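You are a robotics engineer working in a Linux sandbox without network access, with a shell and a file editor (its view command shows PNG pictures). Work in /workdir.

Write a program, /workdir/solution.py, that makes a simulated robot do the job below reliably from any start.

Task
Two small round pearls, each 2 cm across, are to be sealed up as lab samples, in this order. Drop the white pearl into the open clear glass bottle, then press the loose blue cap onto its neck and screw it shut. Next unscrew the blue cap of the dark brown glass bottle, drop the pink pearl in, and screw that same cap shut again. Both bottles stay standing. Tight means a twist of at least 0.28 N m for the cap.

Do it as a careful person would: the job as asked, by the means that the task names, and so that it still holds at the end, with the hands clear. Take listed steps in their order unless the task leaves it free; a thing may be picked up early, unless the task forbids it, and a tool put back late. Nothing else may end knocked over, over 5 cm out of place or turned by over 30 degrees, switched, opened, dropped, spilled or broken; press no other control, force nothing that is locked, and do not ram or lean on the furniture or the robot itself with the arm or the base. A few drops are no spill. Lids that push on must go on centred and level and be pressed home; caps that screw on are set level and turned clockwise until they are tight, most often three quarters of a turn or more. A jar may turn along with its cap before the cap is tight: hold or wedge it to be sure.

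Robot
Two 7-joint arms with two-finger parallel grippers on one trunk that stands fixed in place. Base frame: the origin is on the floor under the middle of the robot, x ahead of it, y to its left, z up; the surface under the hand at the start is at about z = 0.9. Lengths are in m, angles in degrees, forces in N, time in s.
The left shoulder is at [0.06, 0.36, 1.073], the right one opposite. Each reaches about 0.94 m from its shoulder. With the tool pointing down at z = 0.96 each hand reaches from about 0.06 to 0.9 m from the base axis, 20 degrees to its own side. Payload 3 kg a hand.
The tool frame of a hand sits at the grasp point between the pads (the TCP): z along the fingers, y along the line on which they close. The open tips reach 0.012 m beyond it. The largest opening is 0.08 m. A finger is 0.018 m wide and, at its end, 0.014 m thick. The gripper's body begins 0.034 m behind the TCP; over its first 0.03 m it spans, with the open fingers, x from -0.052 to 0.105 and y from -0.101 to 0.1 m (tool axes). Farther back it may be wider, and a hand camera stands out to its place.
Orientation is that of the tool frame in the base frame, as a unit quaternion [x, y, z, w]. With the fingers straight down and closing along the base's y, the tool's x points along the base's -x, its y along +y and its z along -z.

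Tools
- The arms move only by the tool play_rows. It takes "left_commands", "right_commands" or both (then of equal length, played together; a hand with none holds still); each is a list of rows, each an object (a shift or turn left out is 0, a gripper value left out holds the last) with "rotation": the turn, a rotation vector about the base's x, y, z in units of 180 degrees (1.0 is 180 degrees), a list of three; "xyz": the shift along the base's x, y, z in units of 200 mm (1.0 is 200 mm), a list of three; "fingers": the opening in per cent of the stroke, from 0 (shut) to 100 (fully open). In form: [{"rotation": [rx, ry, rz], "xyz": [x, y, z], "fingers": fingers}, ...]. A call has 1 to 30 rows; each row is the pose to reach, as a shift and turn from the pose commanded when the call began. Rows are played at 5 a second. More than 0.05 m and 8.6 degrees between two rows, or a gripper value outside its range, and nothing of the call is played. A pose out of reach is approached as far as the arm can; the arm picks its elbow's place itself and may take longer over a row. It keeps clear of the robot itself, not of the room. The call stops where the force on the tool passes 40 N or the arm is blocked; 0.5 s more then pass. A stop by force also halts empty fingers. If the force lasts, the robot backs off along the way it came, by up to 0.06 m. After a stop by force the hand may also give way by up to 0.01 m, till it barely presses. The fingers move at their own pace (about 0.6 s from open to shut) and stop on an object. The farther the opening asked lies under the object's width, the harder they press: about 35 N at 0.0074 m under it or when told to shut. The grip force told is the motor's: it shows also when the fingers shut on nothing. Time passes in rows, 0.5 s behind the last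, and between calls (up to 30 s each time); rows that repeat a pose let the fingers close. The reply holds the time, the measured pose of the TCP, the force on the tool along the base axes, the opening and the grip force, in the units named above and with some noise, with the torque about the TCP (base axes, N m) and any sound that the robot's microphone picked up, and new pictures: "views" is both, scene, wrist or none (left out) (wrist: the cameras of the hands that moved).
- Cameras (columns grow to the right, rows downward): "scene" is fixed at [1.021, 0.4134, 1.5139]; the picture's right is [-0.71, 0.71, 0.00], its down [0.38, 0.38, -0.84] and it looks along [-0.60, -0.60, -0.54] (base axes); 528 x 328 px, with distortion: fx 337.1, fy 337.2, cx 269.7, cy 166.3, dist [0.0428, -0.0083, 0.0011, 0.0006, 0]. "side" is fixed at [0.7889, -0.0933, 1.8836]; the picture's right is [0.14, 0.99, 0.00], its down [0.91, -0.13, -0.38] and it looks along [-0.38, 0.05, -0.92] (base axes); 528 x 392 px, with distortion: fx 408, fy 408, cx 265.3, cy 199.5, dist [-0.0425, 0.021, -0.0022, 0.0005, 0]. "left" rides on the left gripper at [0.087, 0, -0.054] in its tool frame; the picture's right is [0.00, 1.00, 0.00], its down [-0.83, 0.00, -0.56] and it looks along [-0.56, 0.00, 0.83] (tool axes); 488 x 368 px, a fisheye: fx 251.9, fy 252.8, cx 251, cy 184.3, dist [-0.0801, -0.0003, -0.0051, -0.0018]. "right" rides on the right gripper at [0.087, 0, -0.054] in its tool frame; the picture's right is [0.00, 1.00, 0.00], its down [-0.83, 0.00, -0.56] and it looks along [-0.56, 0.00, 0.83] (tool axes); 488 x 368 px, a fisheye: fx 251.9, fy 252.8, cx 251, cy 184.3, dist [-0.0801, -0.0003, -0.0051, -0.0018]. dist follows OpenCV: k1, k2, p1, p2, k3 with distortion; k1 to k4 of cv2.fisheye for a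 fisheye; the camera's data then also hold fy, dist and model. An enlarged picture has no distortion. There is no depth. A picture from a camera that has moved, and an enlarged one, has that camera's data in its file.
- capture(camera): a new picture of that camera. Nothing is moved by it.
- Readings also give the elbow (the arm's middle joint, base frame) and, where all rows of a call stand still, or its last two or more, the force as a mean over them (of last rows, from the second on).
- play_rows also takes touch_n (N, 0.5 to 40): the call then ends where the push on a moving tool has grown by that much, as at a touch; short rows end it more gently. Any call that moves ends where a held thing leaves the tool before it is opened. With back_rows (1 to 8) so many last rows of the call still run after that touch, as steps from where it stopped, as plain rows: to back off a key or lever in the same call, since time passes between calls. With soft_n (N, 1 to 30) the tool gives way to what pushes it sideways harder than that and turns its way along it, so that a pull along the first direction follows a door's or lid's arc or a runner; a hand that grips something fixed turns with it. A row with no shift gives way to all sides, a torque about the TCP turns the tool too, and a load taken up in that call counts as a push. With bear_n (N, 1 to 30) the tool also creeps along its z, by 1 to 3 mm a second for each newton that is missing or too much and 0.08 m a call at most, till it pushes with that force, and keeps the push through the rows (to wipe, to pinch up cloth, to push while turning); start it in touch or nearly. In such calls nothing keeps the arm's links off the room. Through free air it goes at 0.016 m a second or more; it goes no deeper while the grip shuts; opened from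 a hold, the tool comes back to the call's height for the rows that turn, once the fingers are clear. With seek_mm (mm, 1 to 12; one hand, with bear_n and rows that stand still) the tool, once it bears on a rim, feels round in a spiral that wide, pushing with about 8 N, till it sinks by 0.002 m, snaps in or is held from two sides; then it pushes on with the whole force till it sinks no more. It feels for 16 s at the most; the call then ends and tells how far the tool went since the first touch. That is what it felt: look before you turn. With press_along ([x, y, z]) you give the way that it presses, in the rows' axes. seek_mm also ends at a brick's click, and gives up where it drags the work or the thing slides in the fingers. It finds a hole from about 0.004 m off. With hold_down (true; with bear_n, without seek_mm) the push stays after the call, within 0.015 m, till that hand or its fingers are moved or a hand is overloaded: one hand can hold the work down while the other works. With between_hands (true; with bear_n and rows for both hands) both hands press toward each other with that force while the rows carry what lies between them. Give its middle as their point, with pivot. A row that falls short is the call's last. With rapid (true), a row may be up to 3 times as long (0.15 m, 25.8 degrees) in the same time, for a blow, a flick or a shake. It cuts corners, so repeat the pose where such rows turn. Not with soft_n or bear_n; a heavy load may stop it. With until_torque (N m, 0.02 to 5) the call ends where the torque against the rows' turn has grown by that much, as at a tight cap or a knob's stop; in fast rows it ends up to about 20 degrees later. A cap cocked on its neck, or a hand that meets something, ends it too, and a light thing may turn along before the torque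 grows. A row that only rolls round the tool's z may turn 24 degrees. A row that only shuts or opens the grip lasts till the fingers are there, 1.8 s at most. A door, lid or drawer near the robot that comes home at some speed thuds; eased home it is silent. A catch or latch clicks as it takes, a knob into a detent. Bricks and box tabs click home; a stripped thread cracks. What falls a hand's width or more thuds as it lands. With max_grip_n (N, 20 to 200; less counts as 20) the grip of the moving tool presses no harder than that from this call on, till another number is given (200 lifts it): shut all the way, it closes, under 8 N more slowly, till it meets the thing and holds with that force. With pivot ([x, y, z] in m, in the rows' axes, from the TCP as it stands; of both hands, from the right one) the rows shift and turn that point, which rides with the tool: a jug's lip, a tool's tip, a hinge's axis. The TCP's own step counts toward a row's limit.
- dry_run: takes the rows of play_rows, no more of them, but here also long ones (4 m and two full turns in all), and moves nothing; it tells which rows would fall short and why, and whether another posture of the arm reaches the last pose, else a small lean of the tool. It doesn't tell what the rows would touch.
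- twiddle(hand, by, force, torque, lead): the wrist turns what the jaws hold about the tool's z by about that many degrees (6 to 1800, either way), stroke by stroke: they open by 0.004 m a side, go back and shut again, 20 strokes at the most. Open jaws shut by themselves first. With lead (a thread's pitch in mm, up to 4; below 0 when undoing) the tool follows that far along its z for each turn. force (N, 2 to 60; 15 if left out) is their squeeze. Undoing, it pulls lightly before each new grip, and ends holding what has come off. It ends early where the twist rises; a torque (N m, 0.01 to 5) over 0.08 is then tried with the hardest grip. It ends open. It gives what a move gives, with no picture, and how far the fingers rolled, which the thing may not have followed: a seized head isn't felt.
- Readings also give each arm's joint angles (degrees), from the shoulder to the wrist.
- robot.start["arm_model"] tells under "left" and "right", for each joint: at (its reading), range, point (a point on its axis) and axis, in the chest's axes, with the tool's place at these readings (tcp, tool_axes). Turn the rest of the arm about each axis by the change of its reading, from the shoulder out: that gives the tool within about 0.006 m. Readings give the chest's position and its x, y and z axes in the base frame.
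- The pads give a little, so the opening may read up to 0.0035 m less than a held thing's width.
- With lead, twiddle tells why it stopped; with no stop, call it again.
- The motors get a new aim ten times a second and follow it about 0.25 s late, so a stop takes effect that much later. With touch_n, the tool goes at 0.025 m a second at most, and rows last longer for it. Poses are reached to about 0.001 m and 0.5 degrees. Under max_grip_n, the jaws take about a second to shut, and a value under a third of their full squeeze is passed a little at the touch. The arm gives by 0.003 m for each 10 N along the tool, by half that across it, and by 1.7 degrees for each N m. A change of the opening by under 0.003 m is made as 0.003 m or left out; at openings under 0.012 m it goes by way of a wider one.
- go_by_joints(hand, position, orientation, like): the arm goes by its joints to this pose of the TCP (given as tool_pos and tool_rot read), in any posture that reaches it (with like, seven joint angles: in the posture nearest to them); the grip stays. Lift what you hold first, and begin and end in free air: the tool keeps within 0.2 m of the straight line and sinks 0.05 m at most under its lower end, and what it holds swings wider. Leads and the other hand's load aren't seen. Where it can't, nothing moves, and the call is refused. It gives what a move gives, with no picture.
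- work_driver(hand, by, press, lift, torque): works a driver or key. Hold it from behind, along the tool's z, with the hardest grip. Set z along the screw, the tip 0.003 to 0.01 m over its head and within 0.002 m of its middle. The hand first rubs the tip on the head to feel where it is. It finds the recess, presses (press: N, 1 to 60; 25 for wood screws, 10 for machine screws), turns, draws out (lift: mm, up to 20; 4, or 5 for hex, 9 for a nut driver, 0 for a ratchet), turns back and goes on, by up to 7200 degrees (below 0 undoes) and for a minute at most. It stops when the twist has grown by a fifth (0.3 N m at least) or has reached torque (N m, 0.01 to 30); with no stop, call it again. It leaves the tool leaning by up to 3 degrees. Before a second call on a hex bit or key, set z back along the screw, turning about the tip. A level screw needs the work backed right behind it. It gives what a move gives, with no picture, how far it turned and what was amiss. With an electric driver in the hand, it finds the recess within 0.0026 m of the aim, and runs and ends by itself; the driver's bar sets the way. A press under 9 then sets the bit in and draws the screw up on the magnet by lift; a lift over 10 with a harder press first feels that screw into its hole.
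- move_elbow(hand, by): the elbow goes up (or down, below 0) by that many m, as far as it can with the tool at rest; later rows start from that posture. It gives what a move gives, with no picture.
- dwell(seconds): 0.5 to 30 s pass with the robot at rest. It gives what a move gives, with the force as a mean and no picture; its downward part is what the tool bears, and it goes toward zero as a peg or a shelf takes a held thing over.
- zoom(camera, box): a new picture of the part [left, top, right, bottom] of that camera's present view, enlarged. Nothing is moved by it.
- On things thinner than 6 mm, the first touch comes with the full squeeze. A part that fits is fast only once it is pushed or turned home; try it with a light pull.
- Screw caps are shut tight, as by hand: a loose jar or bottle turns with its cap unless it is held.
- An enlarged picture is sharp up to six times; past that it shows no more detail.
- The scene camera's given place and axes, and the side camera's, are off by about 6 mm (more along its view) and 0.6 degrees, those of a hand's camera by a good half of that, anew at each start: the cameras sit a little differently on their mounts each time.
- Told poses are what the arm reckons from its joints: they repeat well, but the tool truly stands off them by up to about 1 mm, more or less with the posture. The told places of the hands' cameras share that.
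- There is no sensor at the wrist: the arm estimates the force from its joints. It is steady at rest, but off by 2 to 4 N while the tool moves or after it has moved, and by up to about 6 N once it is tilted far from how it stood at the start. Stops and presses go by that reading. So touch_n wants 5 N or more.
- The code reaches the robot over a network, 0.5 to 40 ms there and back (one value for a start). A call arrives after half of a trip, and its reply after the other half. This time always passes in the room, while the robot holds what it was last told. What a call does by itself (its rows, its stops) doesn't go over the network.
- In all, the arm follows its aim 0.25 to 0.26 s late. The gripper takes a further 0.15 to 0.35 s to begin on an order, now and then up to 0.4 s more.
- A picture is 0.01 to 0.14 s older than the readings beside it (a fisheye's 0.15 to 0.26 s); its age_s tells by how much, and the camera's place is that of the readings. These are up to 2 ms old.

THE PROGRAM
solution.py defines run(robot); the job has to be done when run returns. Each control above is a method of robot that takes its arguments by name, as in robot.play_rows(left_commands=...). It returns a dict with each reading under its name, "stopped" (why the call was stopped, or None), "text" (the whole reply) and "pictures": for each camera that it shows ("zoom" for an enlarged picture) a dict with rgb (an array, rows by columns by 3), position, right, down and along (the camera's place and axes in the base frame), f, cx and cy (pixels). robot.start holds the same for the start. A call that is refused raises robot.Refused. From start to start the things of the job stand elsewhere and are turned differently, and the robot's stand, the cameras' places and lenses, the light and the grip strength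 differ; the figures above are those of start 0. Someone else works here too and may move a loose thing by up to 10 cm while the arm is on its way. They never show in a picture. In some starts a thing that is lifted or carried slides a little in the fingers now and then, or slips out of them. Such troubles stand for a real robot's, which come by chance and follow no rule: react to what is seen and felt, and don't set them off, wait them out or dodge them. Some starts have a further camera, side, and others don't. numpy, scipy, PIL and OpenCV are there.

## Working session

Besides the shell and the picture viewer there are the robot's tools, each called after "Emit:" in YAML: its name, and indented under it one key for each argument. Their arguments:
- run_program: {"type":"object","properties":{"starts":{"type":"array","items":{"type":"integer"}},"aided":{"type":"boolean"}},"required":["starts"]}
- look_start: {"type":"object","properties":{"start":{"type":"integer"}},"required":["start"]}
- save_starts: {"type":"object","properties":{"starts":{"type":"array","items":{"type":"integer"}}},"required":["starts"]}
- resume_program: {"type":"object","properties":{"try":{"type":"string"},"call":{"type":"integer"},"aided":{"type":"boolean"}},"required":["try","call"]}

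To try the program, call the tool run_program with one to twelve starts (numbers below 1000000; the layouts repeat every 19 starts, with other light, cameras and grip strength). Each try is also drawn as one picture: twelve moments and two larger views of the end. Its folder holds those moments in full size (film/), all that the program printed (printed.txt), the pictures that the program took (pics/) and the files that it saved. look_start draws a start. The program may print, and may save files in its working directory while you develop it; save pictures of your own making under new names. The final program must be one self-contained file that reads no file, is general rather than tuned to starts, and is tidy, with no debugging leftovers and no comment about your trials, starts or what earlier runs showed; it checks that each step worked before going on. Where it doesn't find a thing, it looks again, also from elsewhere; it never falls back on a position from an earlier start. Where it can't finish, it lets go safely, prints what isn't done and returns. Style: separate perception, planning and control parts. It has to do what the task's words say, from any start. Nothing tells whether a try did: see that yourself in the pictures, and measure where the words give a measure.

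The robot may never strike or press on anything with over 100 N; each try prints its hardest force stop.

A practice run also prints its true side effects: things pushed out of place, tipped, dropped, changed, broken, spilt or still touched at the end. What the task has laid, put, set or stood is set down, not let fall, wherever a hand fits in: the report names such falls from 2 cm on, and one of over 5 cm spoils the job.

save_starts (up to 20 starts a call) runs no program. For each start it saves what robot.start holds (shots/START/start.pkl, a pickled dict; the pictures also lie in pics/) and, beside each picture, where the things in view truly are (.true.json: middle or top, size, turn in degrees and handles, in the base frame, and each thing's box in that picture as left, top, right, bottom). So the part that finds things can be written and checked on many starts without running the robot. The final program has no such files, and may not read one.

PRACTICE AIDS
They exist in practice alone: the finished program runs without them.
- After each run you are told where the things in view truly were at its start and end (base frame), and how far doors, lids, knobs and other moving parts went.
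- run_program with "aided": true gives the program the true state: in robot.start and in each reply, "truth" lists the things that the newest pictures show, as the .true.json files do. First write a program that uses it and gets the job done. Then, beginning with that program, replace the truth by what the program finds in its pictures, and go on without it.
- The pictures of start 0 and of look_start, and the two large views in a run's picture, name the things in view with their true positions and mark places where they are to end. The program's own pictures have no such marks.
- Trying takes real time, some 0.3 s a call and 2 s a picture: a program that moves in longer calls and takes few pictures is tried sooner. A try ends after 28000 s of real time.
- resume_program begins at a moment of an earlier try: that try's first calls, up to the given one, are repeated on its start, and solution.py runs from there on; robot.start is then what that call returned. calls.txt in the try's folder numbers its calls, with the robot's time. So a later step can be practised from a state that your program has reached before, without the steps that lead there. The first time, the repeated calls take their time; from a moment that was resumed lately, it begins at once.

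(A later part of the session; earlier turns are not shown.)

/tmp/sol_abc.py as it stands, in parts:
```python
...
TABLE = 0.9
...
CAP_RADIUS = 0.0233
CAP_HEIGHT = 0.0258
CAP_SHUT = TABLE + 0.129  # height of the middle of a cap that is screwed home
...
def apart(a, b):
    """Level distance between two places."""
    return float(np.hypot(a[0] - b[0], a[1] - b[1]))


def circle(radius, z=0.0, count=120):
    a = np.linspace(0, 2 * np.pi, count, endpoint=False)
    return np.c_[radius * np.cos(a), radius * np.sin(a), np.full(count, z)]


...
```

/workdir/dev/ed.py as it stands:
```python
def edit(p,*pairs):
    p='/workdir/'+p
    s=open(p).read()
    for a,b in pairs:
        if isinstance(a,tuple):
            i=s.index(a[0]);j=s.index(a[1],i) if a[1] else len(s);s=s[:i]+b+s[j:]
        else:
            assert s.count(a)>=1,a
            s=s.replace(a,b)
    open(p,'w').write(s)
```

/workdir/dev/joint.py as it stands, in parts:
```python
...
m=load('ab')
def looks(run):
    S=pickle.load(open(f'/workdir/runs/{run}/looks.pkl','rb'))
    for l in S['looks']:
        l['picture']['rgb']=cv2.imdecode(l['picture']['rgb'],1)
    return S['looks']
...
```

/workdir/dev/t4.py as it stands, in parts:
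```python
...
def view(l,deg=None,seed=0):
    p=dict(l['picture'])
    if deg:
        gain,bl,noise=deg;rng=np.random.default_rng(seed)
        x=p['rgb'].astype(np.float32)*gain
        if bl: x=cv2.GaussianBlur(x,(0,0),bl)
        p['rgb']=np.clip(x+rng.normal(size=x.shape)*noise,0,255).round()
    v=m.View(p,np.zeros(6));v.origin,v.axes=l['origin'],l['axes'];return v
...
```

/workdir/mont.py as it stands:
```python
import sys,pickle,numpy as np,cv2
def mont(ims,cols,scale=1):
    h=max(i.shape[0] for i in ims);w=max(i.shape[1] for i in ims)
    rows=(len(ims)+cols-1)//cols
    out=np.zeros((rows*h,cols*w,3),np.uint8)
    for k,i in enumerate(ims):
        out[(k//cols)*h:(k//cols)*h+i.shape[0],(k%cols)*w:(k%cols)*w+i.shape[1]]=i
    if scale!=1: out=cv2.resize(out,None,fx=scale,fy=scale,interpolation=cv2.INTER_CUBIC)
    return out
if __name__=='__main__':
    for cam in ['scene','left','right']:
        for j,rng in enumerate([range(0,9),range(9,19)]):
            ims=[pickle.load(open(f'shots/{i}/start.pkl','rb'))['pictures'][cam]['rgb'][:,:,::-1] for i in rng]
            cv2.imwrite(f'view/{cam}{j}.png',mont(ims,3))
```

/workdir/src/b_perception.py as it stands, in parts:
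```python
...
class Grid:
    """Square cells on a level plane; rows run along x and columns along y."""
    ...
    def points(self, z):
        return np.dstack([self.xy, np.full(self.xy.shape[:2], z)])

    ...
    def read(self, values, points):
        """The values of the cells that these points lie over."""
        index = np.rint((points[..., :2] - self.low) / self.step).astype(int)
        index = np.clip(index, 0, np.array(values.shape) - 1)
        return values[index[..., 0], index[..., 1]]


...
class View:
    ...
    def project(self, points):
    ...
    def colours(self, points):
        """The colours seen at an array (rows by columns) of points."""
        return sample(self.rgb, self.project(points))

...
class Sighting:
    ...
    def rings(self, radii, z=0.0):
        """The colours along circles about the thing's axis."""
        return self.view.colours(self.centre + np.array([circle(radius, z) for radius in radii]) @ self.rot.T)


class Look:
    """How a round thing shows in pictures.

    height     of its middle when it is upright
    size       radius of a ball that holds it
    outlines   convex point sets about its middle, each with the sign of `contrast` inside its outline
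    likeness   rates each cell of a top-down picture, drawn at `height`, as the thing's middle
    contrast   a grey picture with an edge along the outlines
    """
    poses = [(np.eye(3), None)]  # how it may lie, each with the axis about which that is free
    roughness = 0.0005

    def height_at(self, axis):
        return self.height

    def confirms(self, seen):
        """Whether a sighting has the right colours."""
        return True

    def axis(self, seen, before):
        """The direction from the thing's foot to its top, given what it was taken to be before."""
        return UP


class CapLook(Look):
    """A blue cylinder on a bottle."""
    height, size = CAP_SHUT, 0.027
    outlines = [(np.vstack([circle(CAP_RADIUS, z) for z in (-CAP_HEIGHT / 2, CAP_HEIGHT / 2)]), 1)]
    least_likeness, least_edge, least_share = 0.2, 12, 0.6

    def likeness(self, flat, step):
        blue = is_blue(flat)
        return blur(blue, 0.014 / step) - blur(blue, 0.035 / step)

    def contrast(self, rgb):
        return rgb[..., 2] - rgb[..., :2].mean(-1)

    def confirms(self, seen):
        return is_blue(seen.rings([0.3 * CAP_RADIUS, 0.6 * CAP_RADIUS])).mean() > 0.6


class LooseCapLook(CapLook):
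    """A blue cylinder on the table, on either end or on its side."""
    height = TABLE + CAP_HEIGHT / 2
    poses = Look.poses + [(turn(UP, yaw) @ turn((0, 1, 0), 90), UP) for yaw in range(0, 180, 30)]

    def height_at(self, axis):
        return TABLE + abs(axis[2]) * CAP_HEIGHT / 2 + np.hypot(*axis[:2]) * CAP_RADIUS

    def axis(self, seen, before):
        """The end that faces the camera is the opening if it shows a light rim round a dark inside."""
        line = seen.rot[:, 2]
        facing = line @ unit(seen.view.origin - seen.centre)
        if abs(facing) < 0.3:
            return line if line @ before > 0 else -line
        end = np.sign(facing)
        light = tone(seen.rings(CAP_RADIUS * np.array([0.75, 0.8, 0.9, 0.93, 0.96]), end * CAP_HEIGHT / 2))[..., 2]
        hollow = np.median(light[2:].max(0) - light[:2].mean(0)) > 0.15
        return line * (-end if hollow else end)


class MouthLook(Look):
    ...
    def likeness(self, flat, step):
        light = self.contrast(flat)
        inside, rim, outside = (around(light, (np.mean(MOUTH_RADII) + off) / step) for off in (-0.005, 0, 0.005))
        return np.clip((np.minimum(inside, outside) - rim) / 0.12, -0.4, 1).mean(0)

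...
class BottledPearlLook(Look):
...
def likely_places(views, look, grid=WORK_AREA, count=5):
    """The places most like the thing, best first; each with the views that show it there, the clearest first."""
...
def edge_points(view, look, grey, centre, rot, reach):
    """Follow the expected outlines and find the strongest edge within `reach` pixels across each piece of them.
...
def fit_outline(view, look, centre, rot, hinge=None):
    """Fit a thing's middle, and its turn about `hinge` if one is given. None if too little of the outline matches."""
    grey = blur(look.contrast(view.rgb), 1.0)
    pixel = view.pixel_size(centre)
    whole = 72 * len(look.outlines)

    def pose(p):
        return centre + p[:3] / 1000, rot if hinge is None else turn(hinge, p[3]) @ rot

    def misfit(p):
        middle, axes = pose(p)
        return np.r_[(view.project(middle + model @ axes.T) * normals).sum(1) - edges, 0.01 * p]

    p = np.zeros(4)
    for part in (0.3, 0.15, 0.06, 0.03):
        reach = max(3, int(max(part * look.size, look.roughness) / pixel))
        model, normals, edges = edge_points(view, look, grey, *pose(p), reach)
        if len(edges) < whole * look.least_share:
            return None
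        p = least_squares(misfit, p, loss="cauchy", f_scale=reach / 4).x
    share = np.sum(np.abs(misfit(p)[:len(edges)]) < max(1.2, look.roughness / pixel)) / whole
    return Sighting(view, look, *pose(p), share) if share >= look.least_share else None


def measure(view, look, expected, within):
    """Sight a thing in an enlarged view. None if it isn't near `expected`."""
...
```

```bash
cd /workdir; for s in 23 28 37; do echo == $s; awk '/>> uncap/{c++} c==1' runs/019_start$s/log.txt | grep -v '\] pl\|\] go' | cut -c1-190 | sed -n 3,22p; done; echo; grep -v '\] pl\|\] go' runs/019_start26/log.txt | cut -c1-190 | head -34
```

```text
== 23
[187 241s] see capped exp [0.5707 0.0885] range 0.50 [0.5709 0.0914] dz -3.7 sh 0.99  true [0.571, 0.087, 1.029] tilt 0 ERR [-0.1  4.4]
[188 241s] see capped exp [0.6199 0.3459] range 0.42 [0.62  0.346] dz 0.2 sh 0.94  true [0.62, 0.343, 1.029] tilt 0 ERR [-0.  3.]
[189 241s] see pink exp [0.8718 0.131 ] range 0.72 [0.8719 0.131 ] dz -6.6 sh 0.90  true [0.873, 0.126, 0.906] tilt 0 ERR [-1.1  5. ]
[189 241s] >> hold brown bottle
[189 241s] >> approach right brown bottle
[193 249s] see capped exp [0.62  0.346] range 0.23 NONE  true [0.62, 0.343, 1.029] tilt 0 
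[193 249s] >> search brown bottle
[196 249s] see capped exp [0.62  0.346] range 0.23 NONE  true [0.62, 0.343, 1.029] tilt 0 
[197 249s] see capped exp [0.63  0.346] range 0.23 NONE  true [0.62, 0.343, 1.029] tilt 0 
[212 268s] see capped exp [0.62  0.346] range 0.55 NONE  true [0.62, 0.343, 1.029] tilt 0 
[213 268s] see capped exp [0.618 0.34 ] range 0.54 [0.6173 0.338 ] dz -4.2 sh 1.00  true [0.62, 0.343, 1.029] tilt 0 ERR [-2.7 -5. ]
[219 278s] see capped exp [0.6173 0.338 ] range 0.23 NONE  true [0.62, 0.343, 1.029] tilt 0 
[219 278s] >> search brown bottle
[223 279s] see capped exp [0.6173 0.338 ] range 0.23 NONE  true [0.62, 0.343, 1.029] tilt 0 
[224 279s] see capped exp [0.63  0.342] range 0.23 NONE  true [0.62, 0.343, 1.029] tilt 0 
[239 298s] see capped exp [0.6173 0.338 ] range 0.54 [0.6172 0.3375] dz -4.5 sh 1.00  true [0.62, 0.343, 1.029] tilt 0 ERR [-2.8 -5.5]
[245 307s] see capped exp [0.6172 0.3375] range 0.23 NONE  true [0.62, 0.343, 1.029] tilt 0 
[245 307s] >> search brown bottle
[249 308s] see capped exp [0.63  0.342] range 0.23 NONE  true [0.62, 0.343, 1.029] tilt 0 
[264 327s] see capped exp [0.6172 0.3375] range 0.54 [0.6175 0.3376] dz -4.3 sh 1.00  true [0.62, 0.343, 1.029] tilt 0 ERR [-2.5 -5.4]
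== 28
[336 377s] see capped exp [ 0.6195 -0.084 ] range 0.52 [ 0.6189 -0.0845] dz -3.3 sh 1.00  true [0.619, -0.083, 1.029] tilt 0 ERR [-0.1 -1.5]
[337 377s] see capped exp [0.7522 0.222 ] range 0.53 [0.7521 0.222 ] dz 0.7 sh 1.00  true [0.751, 0.224, 1.029] tilt 0 ERR [ 1.1 -2. ]
[338 377s] see pink exp [0.79   0.5153] range 0.63 [0.79   0.5153] dz 9.3 sh 1.00  true [0.789, 0.517, 0.906] tilt 0 ERR [ 1.  -1.7]
[338 377s] >> hold brown bottle
[338 377s] >> approach right brown bottle
[342 385s] see capped exp [0.7521 0.222 ] range 0.22 NONE  true [0.751, 0.224, 1.029] tilt 0 
[342 385s] >> search brown bottle
[345 385s] see capped exp [0.7521 0.222 ] range 0.22 NONE  true [0.751, 0.224, 1.029] tilt 0 
[346 385s] see capped exp [0.7521 0.222 ] range 0.53 NONE  true [0.751, 0.224, 1.029] tilt 0 
[347 385s] see capped exp [0.756 0.226] range 0.23 NONE  true [0.751, 0.224, 1.029] tilt 0 
[352 392s] see capped exp [0.7521 0.222 ] range 0.51 [0.7506 0.221 ] dz -2.4 sh 1.00  true [0.751, 0.224, 1.029] tilt 0 ERR [-0.4 -3. ]
[358 402s] see capped exp [0.7506 0.221 ] range 0.22 NONE  true [0.751, 0.224, 1.029] tilt 0 
[358 402s] >> search brown bottle
[361 402s] see capped exp [0.7506 0.221 ] range 0.53 [0.752 0.222] dz 0.1 sh 1.00  true [0.751, 0.224, 1.029] tilt 0 ERR [ 1. -2.]
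[364 406s] see capped exp [0.752 0.222] range 0.22 NONE  true [0.751, 0.224, 1.029] tilt 0 
[364 406s] >> search brown bottle
[367 406s] see capped exp [0.752 0.222] range 0.22 NONE  true [0.751, 0.224, 1.029] tilt 0 
[368 406s] see capped exp [0.752 0.222] range 0.53 [0.752 0.222] dz 0.5 sh 1.00  true [0.751, 0.224, 1.029] tilt 0 ERR [ 1. -2.]
[368 406s] PRINT Trying to unscrew the brown bottle's cap: the brown bottle is not where it was seen.
[368 406s] >> let_go
== 37
[267 366s] see capped exp [ 0.7419 -0.0346] range 0.61 [ 0.7478 -0.0322] dz -1.0 sh 1.00   
[268 366s] see capped exp [0.6378 0.0754] range 0.53 [0.6374 0.0752] dz -0.3 sh 1.00   
[269 366s] see pink exp [0.8004 0.4842] range 0.63 [0.8003 0.4839] dz 5.2 sh 1.00  true [0.8, 0.485, 0.906] tilt 0 ERR [ 0.3 -1.1]
[269 366s] >> hold brown bottle
[269 366s] >> approach right brown bottle
[274 376s] see capped exp [0.6374 0.0752] range 0.22 NONE  true [0.639, 0.076, 1.029] tilt 0 
[274 376s] >> search brown bottle
[277 376s] see capped exp [0.6374 0.0752] range 0.53 [0.6375 0.0753] dz -0.7 sh 0.85  true [0.639, 0.076, 1.029] tilt 0 ERR [-1.5 -0.7]
[280 380s] see capped exp [0.6375 0.0753] range 0.22 NONE  true [0.639, 0.076, 1.029] tilt 0 
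[280 380s] >> search brown bottle
[283 380s] see capped exp [0.6375 0.0753] range 0.22 NONE  true [0.639, 0.076, 1.029] tilt 0 
[284 380s] see capped exp [0.6375 0.0753] range 0.53 NONE  true [0.639, 0.076, 1.029] tilt 0 
[285 380s] see capped exp [0.644 0.076] range 0.23 NONE  true [0.639, 0.076, 1.029] tilt 0 
[290 386s] see capped exp [1.074 0.798] range 0.95 NONE   
[297 397s] see capped exp [0.6375 0.0753] range 0.37 [0.6412 0.0758] dz 0.8 sh 0.96  true [0.639, 0.076, 1.029] tilt 0 ERR [ 2.2 -0.2]
[304 409s] see capped exp [0.6412 0.0758] range 0.22 NONE  true [0.639, 0.076, 1.029] tilt 0 
[304 409s] >> search brown bottle
[308 410s] see capped exp [0.6412 0.0758] range 0.22 NONE  true [0.639, 0.076, 1.029] tilt 0 
[309 410s] see capped exp [0.6412 0.0758] range 0.53 [0.6376 0.0752] dz -0.0 sh 0.99  true [0.639, 0.076, 1.029] tilt 0 ERR [-1.4 -0.8]
[309 410s] PRINT Trying to unscrew the brown bottle's cap: the brown bottle is not where it was seen.

[0 0s] >> let_go
[2 3s] >> survey clear bottle brown bottle cap white pearl pink pearl
[7 5s] see mouth exp [ 0.75  -0.044] range 0.61 [ 0.7534 -0.0414] dz 7.6 sh 0.92  true [0.745, -0.047, 0.968] tilt 0 ERR [8.4 5.6]
[8 5s] see capped exp [0.724 0.094] range 0.57 [0.7261 0.0931] dz 6.7 sh 1.00   
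[9 5s] see cap exp [ 0.764 -0.174] range 0.63 [ 0.7664 -0.1684] dz 5.2 sh 1.00 axis [0. 0. 1.]  
[10 5s] see white exp [0.624 0.076] range 0.61 [0.6243 0.0728] dz -0.2 sh 1.00  true [0.623, 0.078, 0.906] tilt 0 ERR [ 1.3 -5.2]
[11 5s] see pink exp [0.812 0.394] range 0.63 [0.8177 0.396 ] dz 2.7 sh 1.00  true [0.816, 0.395, 0.906] tilt 0 ERR [1.7 1. ]
[11 5s] >> calibrate left
[11 5s] >> approach left brown bottle
[14 10s] see capped exp [0.7261 0.0931] range 0.18 [0.7217 0.1006] dz 5.3 sh 0.90  true [0.722, 0.098, 1.029] tilt 0 ERR [-0.3  2.6]
[17 12s] see capped exp [0.7217 0.1006] range 0.17 [0.7219 0.1008] dz 5.0 sh 0.94  true [0.722, 0.098, 1.029] tilt 0 ERR [-0.1  2.8]
[17 12s] << approach cost 1.2 az -30 tilt -0
[20 16s] see capped exp [0.7219 0.1008] range 0.17 [0.7251 0.0992] dz 5.2 sh 0.94  true [0.722, 0.098, 1.029] tilt 0 ERR [3.1 1.2]
[23 18s] see capped exp [0.7219 0.1008] range 0.13 [0.7247 0.0976] dz 4.9 sh 0.99  true [0.722, 0.098, 1.029] tilt 0 ERR [ 2.7 -0.4]
[26 24s] see capped exp [0.7219 0.1008] range 0.13 [0.7212 0.0993] dz 5.2 sh 0.92  true [0.722, 0.098, 1.029] tilt 0 ERR [-0.8  1.3]
[29 26s] see capped exp [0.7219 0.1008] range 0.17 [0.7206 0.0977] dz 5.1 sh 0.92  true [0.722, 0.098, 1.029] tilt 0 ERR [-1.4 -0.3]
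[30 29s] << calibrate [-2.1  0.7  6.6] [ 0.11 -0.17 -0.15]
[30 29s] >> calibrate right
[30 29s] >> approach right clear bottle
[30 29s] PRINT Trying to find the things and check the hand cameras: the right hand has no free way to the clear bottle.
[30 29s] >> let_go
[30 29s] >> survey clear bottle brown bottle cap white pearl pink pearl
[34 30s] see mouth exp [ 0.7534 -0.0414] range 0.61 [ 0.7534 -0.0413] dz 7.9 sh 0.92  true [0.745, -0.047, 0.968] tilt 0 ERR [8.4 5.7]
[35 30s] see capped exp [0.7219 0.1008] range 0.55 [0.7252 0.0974] dz 1.0 sh 1.00   
[36 30s] see cap exp [ 0.7664 -0.1684] range 0.64 [ 0.7664 -0.1683] dz 5.4 sh 1.00 axis [0. 0. 1.]  
[37 30s] see white exp [0.6243 0.0728] range 0.61 [0.6262 0.0766] dz -3.9 sh 1.00  true [0.623, 0.078, 0.906] tilt 0 ERR [ 3.2 -1.4]
[38 30s] see pink exp [0.8177 0.396 ] range 0.63 [0.8186 0.3956] dz -3.2 sh 1.00  true [0.816, 0.395, 0.906] tilt 0 ERR [2.6 0.6]
[38 30s] >> calibrate right
[38 30s] >> approach right clear bottle
[38 30s] PRINT Trying to find the things and check the hand cameras: the right hand has no free way to the clear bottle.
[38 30s] >> let_go
[38 30s] >> survey clear bottle brown bottle cap white pearl pink pearl
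[41 30s] see mouth exp [ 0.7534 -0.0413] range 0.61 [ 0.7534 -0.0413] dz 7.9 sh 0.92  true [0.745, -0.047, 0.968] tilt 0 ERR [8.4 5.7]
[42 30s] see capped exp [0.7252 0.0974] range 0.56 [0.7253 0.0973] dz 1.1 sh 1.00   
```

```bash
cd /workdir; cat > dev/t8.py <<'E'
from t4 import *
from mont import mont
ims=[]
for run,calls in (('019_start23',(193,213)),('019_start28',(342,346)),('019_start37',(274,284,297)),('017_start0',(210,))):
    for l in looks(run):
        if l['call'] in calls:
            v=view(l);K=m.CAPPED_BOTTLE;e=l['expected']
            im=v.rgb[:,:,::-1].astype(np.uint8).copy()
            g=m.Grid(e[:2]-0.06,e[:2]+0.06,0.001);lk=K.likeness(v.colours(g.points(K.height)),0.001)
            print(run,l['call'],'max like %.2f'%lk.max(),[(round(1000*m.apart(p,e)),round(float(g.read(lk,p)),2)) for p,_ in m.likely_places([v],K,g,3)],end=' ')
            K.least_share=0.2
            for p,_ in m.likely_places([v],K,g,1):
                s=m.fit_outline(v,K,p,np.eye(3));print(s and (s.share,s.rise,K.confirms(s),np.median(s.rings([0.01]).reshape(-1,3),0)),end='')
                cv2.circle(im,tuple(v.project(p).round().astype(int)),3,(0,255,0))
                if s:
                    for q in v.project(s.centre+K.outlines[0][0]): cv2.circle(im,tuple(q.round().astype(int)),0,(0,0,255))
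            print();ims.append(cv2.resize(im,(366,366),interpolation=cv2.INTER_AREA))
cv2.imwrite('/workdir/view/a.png',mont(ims,4))
E
cd dev; python3 t8.py | sed 's/np.float[0-9]*//g'
```

```text
019_start23 193 max like 0.56 [(4, 0.56)] ((0.3888888888888889), (-0.030664311432196167), np.True_, array([ 49.57617,  75.55859, 134.96777], dtype=float32))
019_start23 213 max like 0.52 [(6, 0.52), (34, 0.3)] ((1.0), (-0.0041658241359892045), np.True_, array([ 34.195312,  54.279297, 107.65869 ], dtype=float32))
019_start28 342 max like 0.56 [(6, 0.56)] ((0.4166666666666667), (-0.03146164261897788), np.True_, array([ 38.95215,  63.     , 117.42285], dtype=float32))
019_start28 346 max like 0.02 [] 
019_start37 274 max like 0.56 [(7, 0.56)] ((0.4444444444444444), (-0.03058863099275111), np.True_, array([ 65.36328,  99.71338, 176.88867], dtype=float32))
019_start37 284 max like 0.00 [] 
019_start37 297 max like 0.56 [(7, 0.56)] ((0.9583333333333334), (0.0008172683671228143), np.True_, array([ 60.098633,  89.96533 , 159.4165  ], dtype=float32))
017_start0 210 max like 0.57 [(4, 0.57)] ((0.9305555555555556), (0.0005365473222709305), np.True_, array([ 55.00049,  82.40039, 149.34424], dtype=float32))
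```

View /workdir/view/a.png

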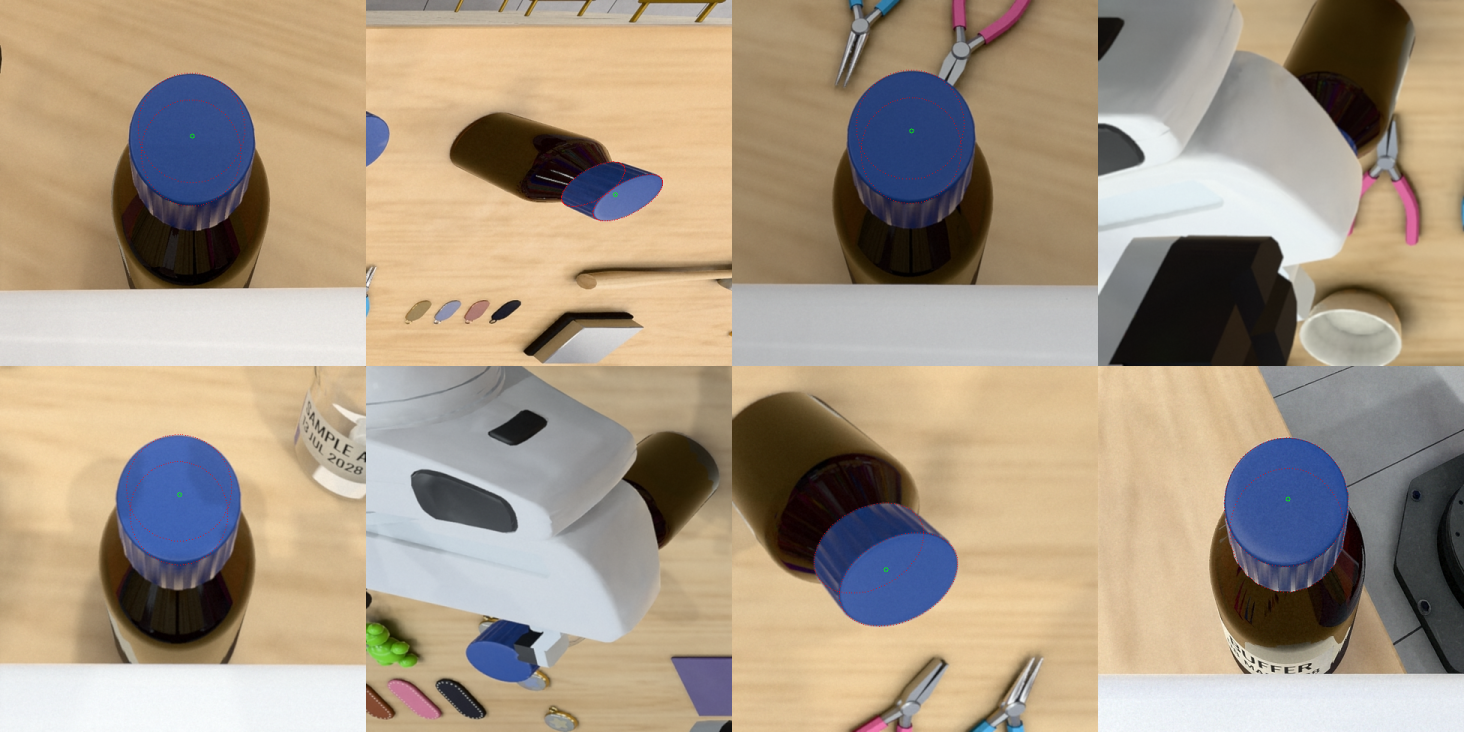

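```bash
cd /workdir; cat > dev/e1.py <<'E'
from ed import edit
edit('src/b_perception.py',
('''    """A blue cylinder on a bottle."""
    height, size = CAP_SHUT, 0.027
    outlines = [(np.vstack([circle(CAP_RADIUS, z) for z in (-CAP_HEIGHT / 2, CAP_HEIGHT / 2)]), 1)]
''','''    """A blue cylinder on a bottle. Its top has an outline of its own, as its side may mirror the table."""
    height, size = CAP_SHUT, 0.027
    outlines = [(np.vstack([circle(CAP_RADIUS, z) for z in (-CAP_HEIGHT / 2, CAP_HEIGHT / 2)]), 1),
                (circle(CAP_RADIUS - 0.0003, CAP_HEIGHT / 2), 1)]
'''),
('''    height = TABLE + CAP_HEIGHT / 2
''','''    height = TABLE + CAP_HEIGHT / 2
    outlines = CapLook.outlines[:1]
'''))
E
cd dev; python3 e1.py; cat > reg.py <<'E'
# regression on logged looks: reg.py kinds runs...
from t4 import *
import collections
LK={'white':m.WHITE_PEARL,'pink':m.PINK_PEARL,'cap':m.LOOSE_CAP,'capped':m.CAPPED_BOTTLE,'mouth':m.OPEN_BOTTLE,'inside':m.BOTTLED_PEARL}
kinds=sys.argv[1].split(',');rows=collections.defaultdict(list)
for run in sys.argv[2:]:
    done=set()
    for l in looks(run):
        k=l['look']
        if k not in kinds: continue
        key=(k,tuple(l['origin'].round(2)),tuple(l['expected'].round(2)))
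        if key in done: continue
        done.add(key)
        v=view(l);s=m.measure(v,LK[k],l['expected'],l.get('within',0.02));t=l['truth'];r=np.linalg.norm(v.origin-l['expected'])
        there=t is not None and m.apart(t['centre'],l['expected'])<0.015 and (k!='capped' or t['centre'][2]>1)
        if s is None and (there or l['found'] is not None): print('MISS',run,l['call'],k,'r%.2f'%r,'before',l['found'] is not None)
        if s is not None and l['found'] is None: print('new',run,l['call'],k,'r%.2f sh %.2f'%(r,s.share),there)
        if s is not None and there:
            old=l['found'] is not None and 1000*(l['found'][2]-LK[k].height)
            rows[k,'near' if r<0.2 else 'mid' if r<0.32 else 'far'].append((s.share,1000*s.rise,old or np.nan,1000*m.apart(s.place,t['centre']),l['call']>60))
            if s.share<0.72: print('low',run,l['call'],k,'r%.2f sh %.2f'%(r,s.share))
for k,R in sorted(rows.items()):
    R=np.array(R);C=R[R[:,4]>0]
    if len(C): print(k,len(R),'share min %.2f med %.2f'%(R[:,0].min(),np.median(R[:,0])),'rise %.1f+-%.1f (old %.1f+-%.1f)'%(C[:,1].mean(),C[:,1].std(),np.nanmean(C[:,2]),np.nanstd(C[:,2])),'err med %.1f max %.1f'%(np.median(C[:,3]),C[:,3].max()))
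E
python3 reg.py capped 015_start1 015_start3 017_start0 017_start1 019_start23 019_start26 019_start28 019_start37
```

```text
new 019_start23 193 capped r0.23 sh 0.85 True
new 019_start23 197 capped r0.23 sh 0.84 True
MISS 019_start23 212 capped r0.55 before False
MISS 019_start23 213 capped r0.54 before True
new 019_start23 219 capped r0.23 sh 0.83 True
new 019_start23 224 capped r0.23 sh 0.84 True
new 019_start23 539 capped r0.23 sh 0.83 True
new 019_start23 543 capped r0.23 sh 0.84 True
new 019_start23 597 capped r0.23 sh 0.85 True
new 019_start28 342 capped r0.22 sh 0.83 True
new 019_start28 347 capped r0.23 sh 0.85 True
new 019_start28 358 capped r0.22 sh 0.81 True
new 019_start28 364 capped r0.22 sh 0.83 True
new 019_start28 434 capped r0.22 sh 0.83 True
new 019_start28 441 capped r0.22 sh 0.81 True
new 019_start37 274 capped r0.22 sh 0.85 True
new 019_start37 280 capped r0.22 sh 0.84 True
new 019_start37 304 capped r0.22 sh 0.85 True
new 019_start37 323 capped r0.22 sh 0.84 True
new 019_start37 334 capped r0.22 sh 0.85 True
new 019_start37 341 capped r0.22 sh 0.83 True
new 019_start37 364 capped r0.22 sh 0.85 True
new 019_start37 393 capped r0.22 sh 0.85 True
new 019_start37 412 capped r0.22 sh 0.85 True
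new 019_start37 430 capped r0.22 sh 0.85 True
new 019_start37 447 capped r0.22 sh 0.85 True
new 019_start37 459 capped r0.22 sh 0.90 True
new 019_start37 493 capped r0.22 sh 0.85 True
('capped', 'far') 24 share min 0.74 med 0.80 rise 0.9+-2.1 (old -0.8+-1.8) err med 3.0 max 6.3
('capped', 'mid') 30 share min 0.81 med 0.85 rise 2.4+-0.4 (old 0.4+-0.2) err med 1.0 max 2.3
('capped', 'near') 83 share min 0.74 med 0.84 rise 1.2+-1.4 (old 0.6+-1.4) err med 1.1 max 6.2
```

```bash
cd /workdir; for s in 23 28 37; do echo == $s; awk '/>> uncap/{c++} c==0' runs/019_start$s/log.txt | grep  'NONE\|PRINT\|<< cal\|inhand\|inside\|<< tighten\|carry\|STOP.*left the\|<< approach\|search' | cut -c1-175; done
```

```text
== 23
[18 14s] << approach cost 1.8 az -0 tilt -0
[32 31s] << calibrate [ 1.7 -2.3 -2.7] [-0.09 -0.15 -0.08]
[38 38s] << approach cost 1.3 az 60 tilt -0
[51 55s] << calibrate [-0.2 -1.9 -3.6] [-0.05 -0.19 -0.13]
[67 72s] << approach cost 4.0 az 15 tilt -0
[78 84s] << approach cost 1.1 az 45 tilt -0
[85 92s] see inside exp [0.5709 0.088 ] range 0.26 [0.5701 0.0891] dz 3.0 sh 1.00  true [0.572, 0.088, 0.911] tilt 0 ERR [-1.9  1.1]
[102 114s] << approach cost 8.5 az 120 tilt 86
[103 119s] >> search clear bottle
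[114 130s] << approach cost 2.1 az 30 tilt -0
[122 142s] << approach cost 3.6 az 120 tilt -0
[124 143s] inhand True [-1.4  0.6  4.1] tilt 0.1 true [-0.3 -0.2  3.5] tilt 0
[169 221s] << tighten True [('cap', [0.571, 0.087, 1.029], 107.0, 0), ('lab', [0.571, 0.087, 0.968], -52.0, 0)]
== 28
[17 14s] << approach cost 1.1 az -30 tilt -0
[30 31s] << calibrate [-0.4  2.2 -1.2] [-0.09 -0.09 -0.07]
[37 37s] << approach cost 0.9 az 30 tilt -0
[50 54s] << calibrate [ 0.9  1.4 -0.9] [0.11 0.2  0.15]
[66 72s] << approach cost 4.2 az -15 tilt -0
[77 86s] << approach cost 0.8 az 30 tilt -0
[84 94s] see inside exp [ 0.6199 -0.0839] range 0.26 NONE  true [0.62, -0.087, 0.911] tilt 0 
[84 94s] >> search white pearl
[87 94s] see white exp [ 0.922 -0.148] range 0.89 NONE   
[88 94s] see white exp [ 0.922 -0.148] range 0.41 NONE   
[89 94s] see white exp [0.96  0.272] range 0.75 NONE   
[90 94s] see white exp [ 0.908 -0.136] range 0.88 NONE   
[91 94s] see white exp [0.856 0.294] range 0.67 NONE   
[92 94s] see white exp [ 0.83  -0.382] range 0.45 NONE   
[97 99s] see white exp [ 0.906 -0.136] range 0.63 NONE   
[98 99s] see white exp [ 0.486 -0.566] range 0.78 NONE   
[99 99s] see white exp [ 0.834 -0.386] range 0.73 NONE   
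[100 99s] see white exp [ 0.462 -0.528] range 0.75 NONE   
[107 107s] see white exp [ 0.828 -0.384] range 0.59 NONE   
[108 107s] see white exp [0.956 0.328] range 0.76 NONE   
[109 107s] see white exp [0.856 0.224] range 0.64 NONE   
[110 107s] see white exp [ 0.924 -0.146] range 0.60 NONE   
[116 114s] see white exp [0.844 0.228] range 0.45 NONE   
[117 114s] see white exp [ 0.91  -0.136] range 0.67 NONE   
[118 114s] see white exp [0.842 0.296] range 0.44 NONE   
[119 114s] see white exp [0.86  0.298] range 0.45 NONE   
[120 114s] see white exp [0.862 0.224] range 0.46 NONE   
[125 120s] see white exp [ 0.85  -0.392] range 0.49 NONE   
[126 120s] see white exp [ 0.83  -0.382] range 0.48 NONE   
[127 120s] see white exp [ 0.922 -0.142] range 0.48 NONE   
[128 120s] see white exp [ 0.908 -0.13 ] range 0.47 NONE   
[129 120s] see white exp [ 0.844 -0.144] range 0.44 NONE   
[134 127s] see white exp [0.862 0.224] range 0.45 NONE   
[135 127s] see white exp [0.864 0.296] range 0.46 NONE   
[136 127s] see white exp [0.936 0.464] range 0.56 NONE   
[137 127s] see white exp [0.9   0.464] range 0.55 NONE   
[138 127s] see white exp [0.96  0.328] range 0.52 NONE   
[143 134s] see white exp [ 0.834 -0.386] range 0.43 NONE   
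[144 134s] see white exp [ 0.924 -0.14 ] range 0.52 NONE   
[145 134s] see white exp [0.858 0.222] range 0.72 NONE   
[146 134s] see white exp [ 0.854 -0.396] range 0.44 NONE   
[147 134s] see white exp [ 0.852 -0.378] range 0.44 NONE   
[164 154s] << approach cost 9.0 az 90 tilt 86
[165 159s] >> search clear bottle
[176 172s] << approach cost 2.9 az 105 tilt -0
[179 178s] pl r [0.7107, -0.1701, 0.9721] yaw 105.0 F [2.6, -0.3, -0.9] Tz 0.25 -0.27 w 0.041 g 0.1     STOP stopped in row 3 (right hand): the held thing left the tool; the c
[179 178s] PRINT Trying to screw the loose cap onto the clear bottle: the right hand was stopped: stopped in row 3 (right hand): the held thing left the tool; the commanded po
[180 178s] PRINT While letting go: the cap slipped out of the right hand.
[206 212s] << approach cost 10.0 az 90 tilt 86
[207 217s] >> search clear bottle
[218 231s] << approach cost 4.0 az 135 tilt -0
[226 243s] << approach cost 2.7 az 90 tilt -0
[228 244s] inhand True [-1.4 -0.6  5.7] tilt -0.2 true [-1.2 -0.1  5.8] tilt 0
[318 357s] << tighten True [('cap', [0.619, -0.083, 1.029], -33.0, 0), ('lab', [0.618, -0.083, 0.968], -76.0, 0)]
== 37
[10 5s] see white exp [ 0.91 -0.2 ] range 0.92 NONE   
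[11 5s] see white exp [ 0.91 -0.2 ] range 0.73 NONE   
[19 12s] << approach cost 1.0 az -30 tilt -0
[32 29s] << calibrate [ 1.8 -1.1  1. ] [ 0.14 -0.1  -0.04]
[38 34s] << approach cost 1.4 az 60 tilt -0
[51 52s] << calibrate [-2.5  1.   0.5] [-0.03 -0.04 -0.07]
[67 69s] << approach cost 4.8 az -75 tilt -0
[78 84s] << approach cost 1.9 az 30 tilt -0
[85 94s] see inside exp [ 0.7429 -0.0341] range 0.26 NONE  true [0.748, -0.049, 0.911] tilt 0 
[85 94s] >> search white pearl
[88 94s] see white exp [0.806 0.294] range 0.63 NONE   
[89 94s] see white exp [0.806 0.294] range 0.43 NONE   
[90 94s] see white exp [ 0.906 -0.19 ] range 0.91 NONE   
[91 94s] see white exp [0.824 0.294] range 0.65 NONE   
[92 94s] see white exp [0.812 0.222] range 0.65 NONE   
[93 94s] see white exp [ 0.826 -0.194] range 0.87 NONE   
[98 101s] see white exp [0.822 0.224] range 0.62 NONE   
[99 101s] see white exp [ 0.828 -0.436] range 0.62 NONE   
[100 101s] see white exp [ 0.902 -0.19 ] range 0.58 NONE   
[101 101s] see white exp [0.802 0.292] range 0.65 NONE   
[107 108s] see white exp [0.806 0.226] range 0.43 NONE   
[108 108s] see white exp [ 0.908 -0.18 ] range 0.70 NONE   
[109 108s] see white exp [0.824 0.222] range 0.44 NONE   
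[110 108s] see white exp [1.008 0.188] range 0.55 NONE   
[111 108s] see white exp [ 0.91  -0.198] range 0.71 NONE   
[116 115s] see white exp [ 0.926 -0.192] range 0.48 NONE   
[117 115s] see white exp [ 0.982 -0.186] range 0.51 NONE   
[118 115s] see white exp [ 0.83  -0.436] range 0.50 NONE   
[119 115s] see white exp [ 0.908 -0.188] range 0.47 NONE   
[124 121s] see white exp [0.808 0.226] range 0.42 NONE   
[125 121s] see white exp [0.826 0.222] range 0.43 NONE   
[126 121s] see white exp [0.832 0.296] range 0.45 NONE   
[127 121s] see white exp [0.808 0.294] range 0.44 NONE   
[128 121s] see white exp [0.9   0.414] range 0.52 NONE   
[133 128s] see white exp [ 0.83  -0.434] range 0.44 NONE   
[134 128s] see white exp [ 0.924 -0.192] range 0.50 NONE   
[135 128s] see white exp [ 0.906 -0.192] range 0.49 NONE   
[136 128s] see white exp [ 0.856 -0.436] range 0.45 NONE   
[153 167s] << approach cost 2.0 az 15 tilt -0
[159 177s] inhand True [ 0.1 -0.9  4.7] tilt -0.6 true [ 0.5 -0.2  5.3] tilt 0
[182 224s] << approach cost 16.1 az -150 tilt 86
[183 229s] >> search clear bottle
[194 243s] << approach cost 2.9 az 120 tilt -0
[205 260s] << approach cost 7.0 az -150 tilt -0
[207 261s] inhand True [-0.1  0.3  5.4] tilt -0.1 true [ 0.2 -0.1  5. ] tilt 0
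[248 343s] << tighten True [('cap', [0.742, -0.034, 1.029], 120.0, 0), ('lab', [0.742, -0.034, 0.968], -137.0, 0)]
```

```bash
cd /workdir; cat > dev/e1.py <<'E'
from ed import edit
edit('src/b_perception.py',
('''    """A blue cylinder on a bottle. Its top has an outline of its own, as its side may mirror the table."""
    height, size = CAP_SHUT, 0.027
    outlines = [(np.vstack([circle(CAP_RADIUS, z) for z in (-CAP_HEIGHT / 2, CAP_HEIGHT / 2)]), 1),
                (circle(CAP_RADIUS - 0.0003, CAP_HEIGHT / 2), 1)]
''','''    """A blue cylinder on a bottle. Its side, which mirrors the table, can be much less blue than its top."""
    height, size, ceiling = CAP_SHUT, 0.027, 22
    outlines = [(np.vstack([circle(CAP_RADIUS, z) for z in (-CAP_HEIGHT / 2, CAP_HEIGHT / 2)]), 1)]
'''),
('''    outlines = CapLook.outlines[:1]
''',''),
('''    roughness = 0.0005
''','''    roughness = 0.0005  # how far its edge may stray from the outlines
    ceiling = np.inf  # a first, rough fit ignores all edges above this value of `contrast`
'''),
('''    for part in (0.3, 0.15, 0.06, 0.03):
''','''    for part, ceiling in ((0.3, look.ceiling), (0.15, look.ceiling), (0.06, np.inf), (0.03, np.inf)):
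'''),
('edge_points(view, look, grey, *pose(p), reach)','edge_points(view, look, np.minimum(grey, ceiling), *pose(p), reach)'),
)
E
cd dev; python3 e1.py; python3 reg.py capped,cap 015_start1 015_start3 017_start0 017_start1 018_start1 019_start23 019_start26 019_start28 019_start37 | grep -v 'new.*True'; awk '/>> tighten/{c++} c==1' ../runs/019_start28/log.txt | sed '/<< tighten/q' | cut -d' ' -f1,3,8,9,14- | sed -n '18,200p' | cut -c1-150
```

```text
MISS 017_start0 191 capped r0.16 before True
MISS 017_start0 216 capped r0.62 before True
MISS 017_start0 222 capped r0.17 before True
MISS 017_start0 225 capped r0.13 before True
MISS 017_start0 444 capped r0.16 before True
MISS 019_start23 212 capped r0.55 before False
MISS 019_start23 213 capped r0.54 before True
low 019_start28 358 capped r0.22 sh 0.69
low 019_start28 441 capped r0.22 sh 0.62
low 019_start37 334 capped r0.22 sh 0.69
low 019_start37 341 capped r0.22 sh 0.68
('cap', 'far') 3 share min 1.00 med 1.00 rise 1.8+-0.0 (old 1.7+-0.0) err med 1.9 max 1.9
('cap', 'mid') 19 share min 0.93 med 0.97 rise 1.2+-0.7 (old 1.8+-1.9) err med 0.8 max 1.8
('cap', 'near') 18 share min 0.93 med 0.98 rise 0.3+-0.4 (old 0.8+-2.4) err med 0.9 max 1.8
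('capped', 'far') 25 share min 0.92 med 1.00 rise -0.9+-1.8 (old -0.9+-1.8) err med 2.6 max 6.2
('capped', 'mid') 30 share min 0.62 med 0.81 rise 0.5+-0.2 (old 0.4+-0.2) err med 0.9 max 2.1
('capped', 'near') 85 share min 0.86 med 0.96 rise 0.7+-1.6 (old 0.7+-1.6) err med 1.6 max 6.1
[245 pl yaw 123.5 Tz 0.19 -0.24 w 0.0467 g 31.2 in [-1  0  4] t0 y-39      
[246 pl yaw 121.8 Tz 0.2 -0.13 w 0.0467 g 31.4 in [-1  0  4] t0 y-41      
[247 pl yaw 120.7 Tz 0.2 -0.14 w 0.0467 g 30.8 in [-1  0  4] t0 y-42      
[248 pl yaw 118.9 Tz 0.19 -0.16 w 0.0467 g 30.5 in [-1  0  4] t0 y-44      
[249 pl yaw 117.5 Tz 0.17 -0.22 w 0.0467 g 31.6 in [-1  0  4] t0 y-45      
[250 pl yaw 116.2 Tz 0.18 -0.18 w 0.0467 g 31.2 in [0 0 4] t0 y-46      
[251 pl yaw 114.7 Tz 0.17 -0.11 w 0.0467 g 30.6 in [0 0 4] t0 y-48      
[252 pl yaw 112.8 Tz 0.16 -0.16 w 0.0467 g 31.0 in [0 0 4] t0 y-50      
[253 pl yaw 111.6 Tz 0.2 -0.13 w 0.0467 g 31.7 in [0 0 4] t0 y-51      
[254 pl yaw 110.2 Tz 0.18 -0.07 w 0.0467 g 30.9 in [0 0 4] t0 y-52      
[255 pl yaw 108.6 Tz 0.18 0.05 w 0.0467 g 30.6 in [0 0 4] t0 y-54      
[256 pl yaw 107.2 Tz 0.19 -0.01 w 0.0467 g 30.8 in [0 0 4] t0 y-55      
[257 pl yaw 105.4 Tz 0.2 -0.02 w 0.0467 g 30.9 in [0 0 4] t0 y-57      
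[258 pl yaw 104.0 Tz 0.19 0.07 w 0.0467 g 30.7 in [0 0 4] t0 y-58      
[259 pl yaw 102.5 Tz 0.18 0.07 w 0.0467 g 31.2 in [0 0 4] t0 y-60      
[260 pl yaw 101.0 Tz 0.19 0.03 w 0.0467 g 31.5 in [0 0 4] t0 y-61      
[261 pl yaw 99.4 Tz 0.19 -0.01 w 0.0467 g 31.1 in [0 0 4] t0 y-63      
[262 pl yaw 97.9 Tz 0.2 0.02 w 0.0467 g 31.2 in [0 0 4] t0 y-64      
[263 pl yaw 96.5 Tz 0.2 0.05 w 0.0467 g 30.9 in [0 0 4] t0 y-66      
[264 pl yaw 95.2 Tz 0.19 0.06 w 0.0467 g 30.7 in [0 0 4] t0 y-67      
[265 pl yaw 93.6 Tz 0.17 0.06 w 0.0467 g 31.8 in [0 0 4] t0 y-69      
[266 pl yaw 91.9 Tz 0.2 0.0 w 0.0467 g 31.3 in [0 0 4] t0 y-70      
[267 pl yaw 90.4 Tz 0.19 -0.04 w 0.0467 g 31.0 in [0 0 4] t0 y-72      
[268 pl yaw 89.0 Tz 0.22 0.02 w 0.0467 g 31.3 in [-1  0  4] t0 y-73      
[269 pl yaw 87.6 Tz 0.21 -0.05 w 0.0467 g 30.6 in [0 0 4] t0 y-75      
[270 pl yaw 86.0 Tz 0.2 -0.07 w 0.0467 g 31.3 in [0 0 4] t0 y-76      
[271 pl yaw 84.5 Tz 0.21 -0.13 w 0.0467 g 30.9 in [0 0 4] t0 y-78      
[272 pl yaw 83.0 Tz 0.23 -0.14 w 0.0467 g 30.5 in [-1  1  4] t0 y-79      
[273 pl yaw 81.5 Tz 0.23 -0.02 w 0.0467 g 30.5 in [0 0 4] t0 y-81      
[274 pl yaw 80.0 Tz 0.23 -0.03 w 0.0467 g 30.2 in [0 0 4] t0 y-82      
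[275 pl yaw 78.6 Tz 0.25 -0.05 w 0.0467 g 31.0 in [-1  0  4] t0 y-84      
[276 pl yaw 76.9 Tz 0.27 -0.09 w 0.0467 g 30.6 in [0 0 4] t0 y-85      
[277 pl yaw 75.6 Tz 0.27 -0.1 w 0.0467 g 31.0 in [0 0 3] t0 y-87      
[278 pl yaw 74.1 Tz 0.27 -0.08 w 0.0467 g 30.8 in [-1  0  4] t0 y-88      
[279 pl yaw 72.6 Tz 0.29 -0.25 w 0.0467 g 31.3 in [-1  0  3] t0 y-90      
[280 pl yaw 70.8 Tz 0.27 -0.19 w 0.0467 g 30.7 in [-1  0  3] t0 y-91      
[281 pl yaw 69.4 Tz 0.24 -0.17 w 0.0467 g 30.7 in [-1  0  3] t0 y-93      
[282 pl yaw 68.0 Tz 0.25 -0.19 w 0.0467 g 30.4 in [-1  0  3] t0 y-94      
[283 pl yaw 66.7 Tz 0.25 -0.15 w 0.0467 g 30.9 in [-1  0  3] t0 y-95      
[284 pl yaw 65.3 Tz 0.24 -0.15 w 0.0467 g 31.4 in [-1  0  3] t0 y-97      
[285 pl yaw 63.3 Tz 0.22 -0.18 w 0.0467 g 30.8 in [-1  0  3] t0 y-99      
[286 pl yaw 62.0 Tz 0.27 -0.12 w 0.0467 g 31.4 in [-1  1  3] t0 y-100      
[287 pl yaw 60.5 Tz 0.27 -0.05 w 0.0467 g 31.1 in [-1  0  3] t0 y-102      
[288 pl yaw 59.1 Tz 0.27 0.05 w 0.0467 g 30.3 in [-1  0  3] t0 y-103      
[289 pl yaw 57.2 Tz 0.25 0.06 w 0.0467 g 31.0 in [-1  0  3] t0 y-105      
[290 pl yaw 56.2 Tz 0.32 0.11 w 0.0467 g 31.2 in [-1  0  3] t0 y-106      
[290 >>
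[291 pl yaw 55.7 Tz 0.35 0.09 w 0.0597 g 0.1      
[292 pl yaw 125.2 Tz 0.36 -0.15 w 0.0597 g 0.1      
[293 pl yaw 125.2 Tz 0.38 -0.14 w 0.0457 g 31.2 in [-1  0  5] t0 y-106   {'max_grip_n': 30}   
[293 << [0.619, -0.084, [0.619, -0.084, 0.968], -72.0, 0)]
[294 pl yaw 55.3 Tz 0.4 -0.14 w 0.0457 g 31.2 in [-1  0  5] t0 y-176   {'until_torque': 0.35}   
[294 >>
[295 pl yaw 55.2 Tz 0.29 -0.19 w 0.0597 g 0.2      
[296 pl yaw 125.4 Tz 0.28 -0.15 w 0.0597 g 0.1      
[297 pl yaw 125.1 Tz 0.3 -0.08 w 0.0467 g 30.6 in [0 0 5] t0 y-176   {'max_grip_n': 30}   
[297 << [0.619, -0.084, [0.619, -0.084, 0.968], -72.0, 0)]
[298 pl yaw 55.3 Tz 0.29 -0.07 w 0.0467 g 31.0 in [-1  0  5] t0 y114   {'until_torque': 0.35}   
[298 >>
[299 pl yaw 55.3 Tz 0.36 -0.16 w 0.0597 g 0.1      
[300 pl yaw 125.1 Tz 0.36 -0.07 w 0.0597 g 0.1      
[301 pl yaw 124.9 Tz 0.31 -0.11 w 0.047 g 31.1 in [1 0 6] t0 y114   {'max_grip_n': 30}   
[301 << [0.619, -0.084, [0.619, -0.084, 0.968], -72.0, 0)]
[302 pl yaw 54.9 Tz 0.32 -0.04 w 0.047 g 30.7 in [1 0 6] t0 y44   {'until_torque': 0.35}   
[302 >>
[303 pl yaw 55.0 Tz 0.36 -0.06 w 0.06 g 0.1      
[304 pl yaw 125.0 Tz 0.28 0.14 w 0.06 g 0.1      
[305 pl yaw 125.0 Tz 0.28 0.16 w 0.0462 g 31.2 in [-1  0  7] t0 y45   {'max_grip_n': 30}   
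[305 << [0.619, -0.083, [0.619, -0.083, 0.968], -73.0, 0)]
[306 pl yaw 55.4 Tz -0.13 0.37 w 0.0462 g 30.6 in [0 0 7] t0 y-25   {'until_torque': 0.35}   
[306 >>
[307 pl yaw 54.9 Tz 0.28 -0.11 w 0.0602 g 0.1      
[308 pl yaw 124.8 Tz 0.31 0.21 w 0.0602 g 0.2      
[309 pl yaw 124.8 Tz 0.27 0.22 w 0.0465 g 30.8 in [-2  0  7] t0 y-24   {'max_grip_n': 30}   
[309 << [0.619, -0.083, [0.619, -0.083, 0.968], -74.0, 0)]
[310 pl yaw 122.9 Tz 0.66 -0.41 w 0.0465 g 30.8 in [-1  0  7] t0 y-26   {'until_torque': 0.35}  STOP stopped in row 2 (right hand): the torque grew by
[310 >>
[311 pl yaw 123.9 Tz 0.26 -0.08 w 0.0595 g 0.0      
[312 pl yaw 125.0 Tz 0.27 -0.05 w 0.0595 g 0.1      
[313 pl yaw 124.8 Tz 0.22 0.05 w 0.0462 g 30.8 in [-1  0  7] t0 y-27   {'max_grip_n': 200}   
[313 << [0.619, -0.083, [0.619, -0.083, 0.968], -74.0, 0)]
[314 pl yaw 123.9 Tz -0.31 0.5 w 0.0462 g 30.7 in [-1  0  7] t0 y-27      
[315 pl yaw 122.9 Tz -0.28 0.5 w 0.0462 g 31.3 in [-1  0  7] t0 y-29      
[316 pl yaw 121.3 Tz -0.3 0.48 w 0.0462 g 31.0 in [-1  0  7] t0 y-30      
[317 pl yaw 119.6 Tz -0.25 0.53 w 0.0462 g 31.1 in [-1  0  7] t0 y-32      
[318 pl yaw 118.6 Tz -0.68 0.91 w 0.0462 g 31.0 in [0 0 7] t0 y-33      
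[318 << -0.083, 1.029], -0.083, 0.968], -76.0, 0)]
```

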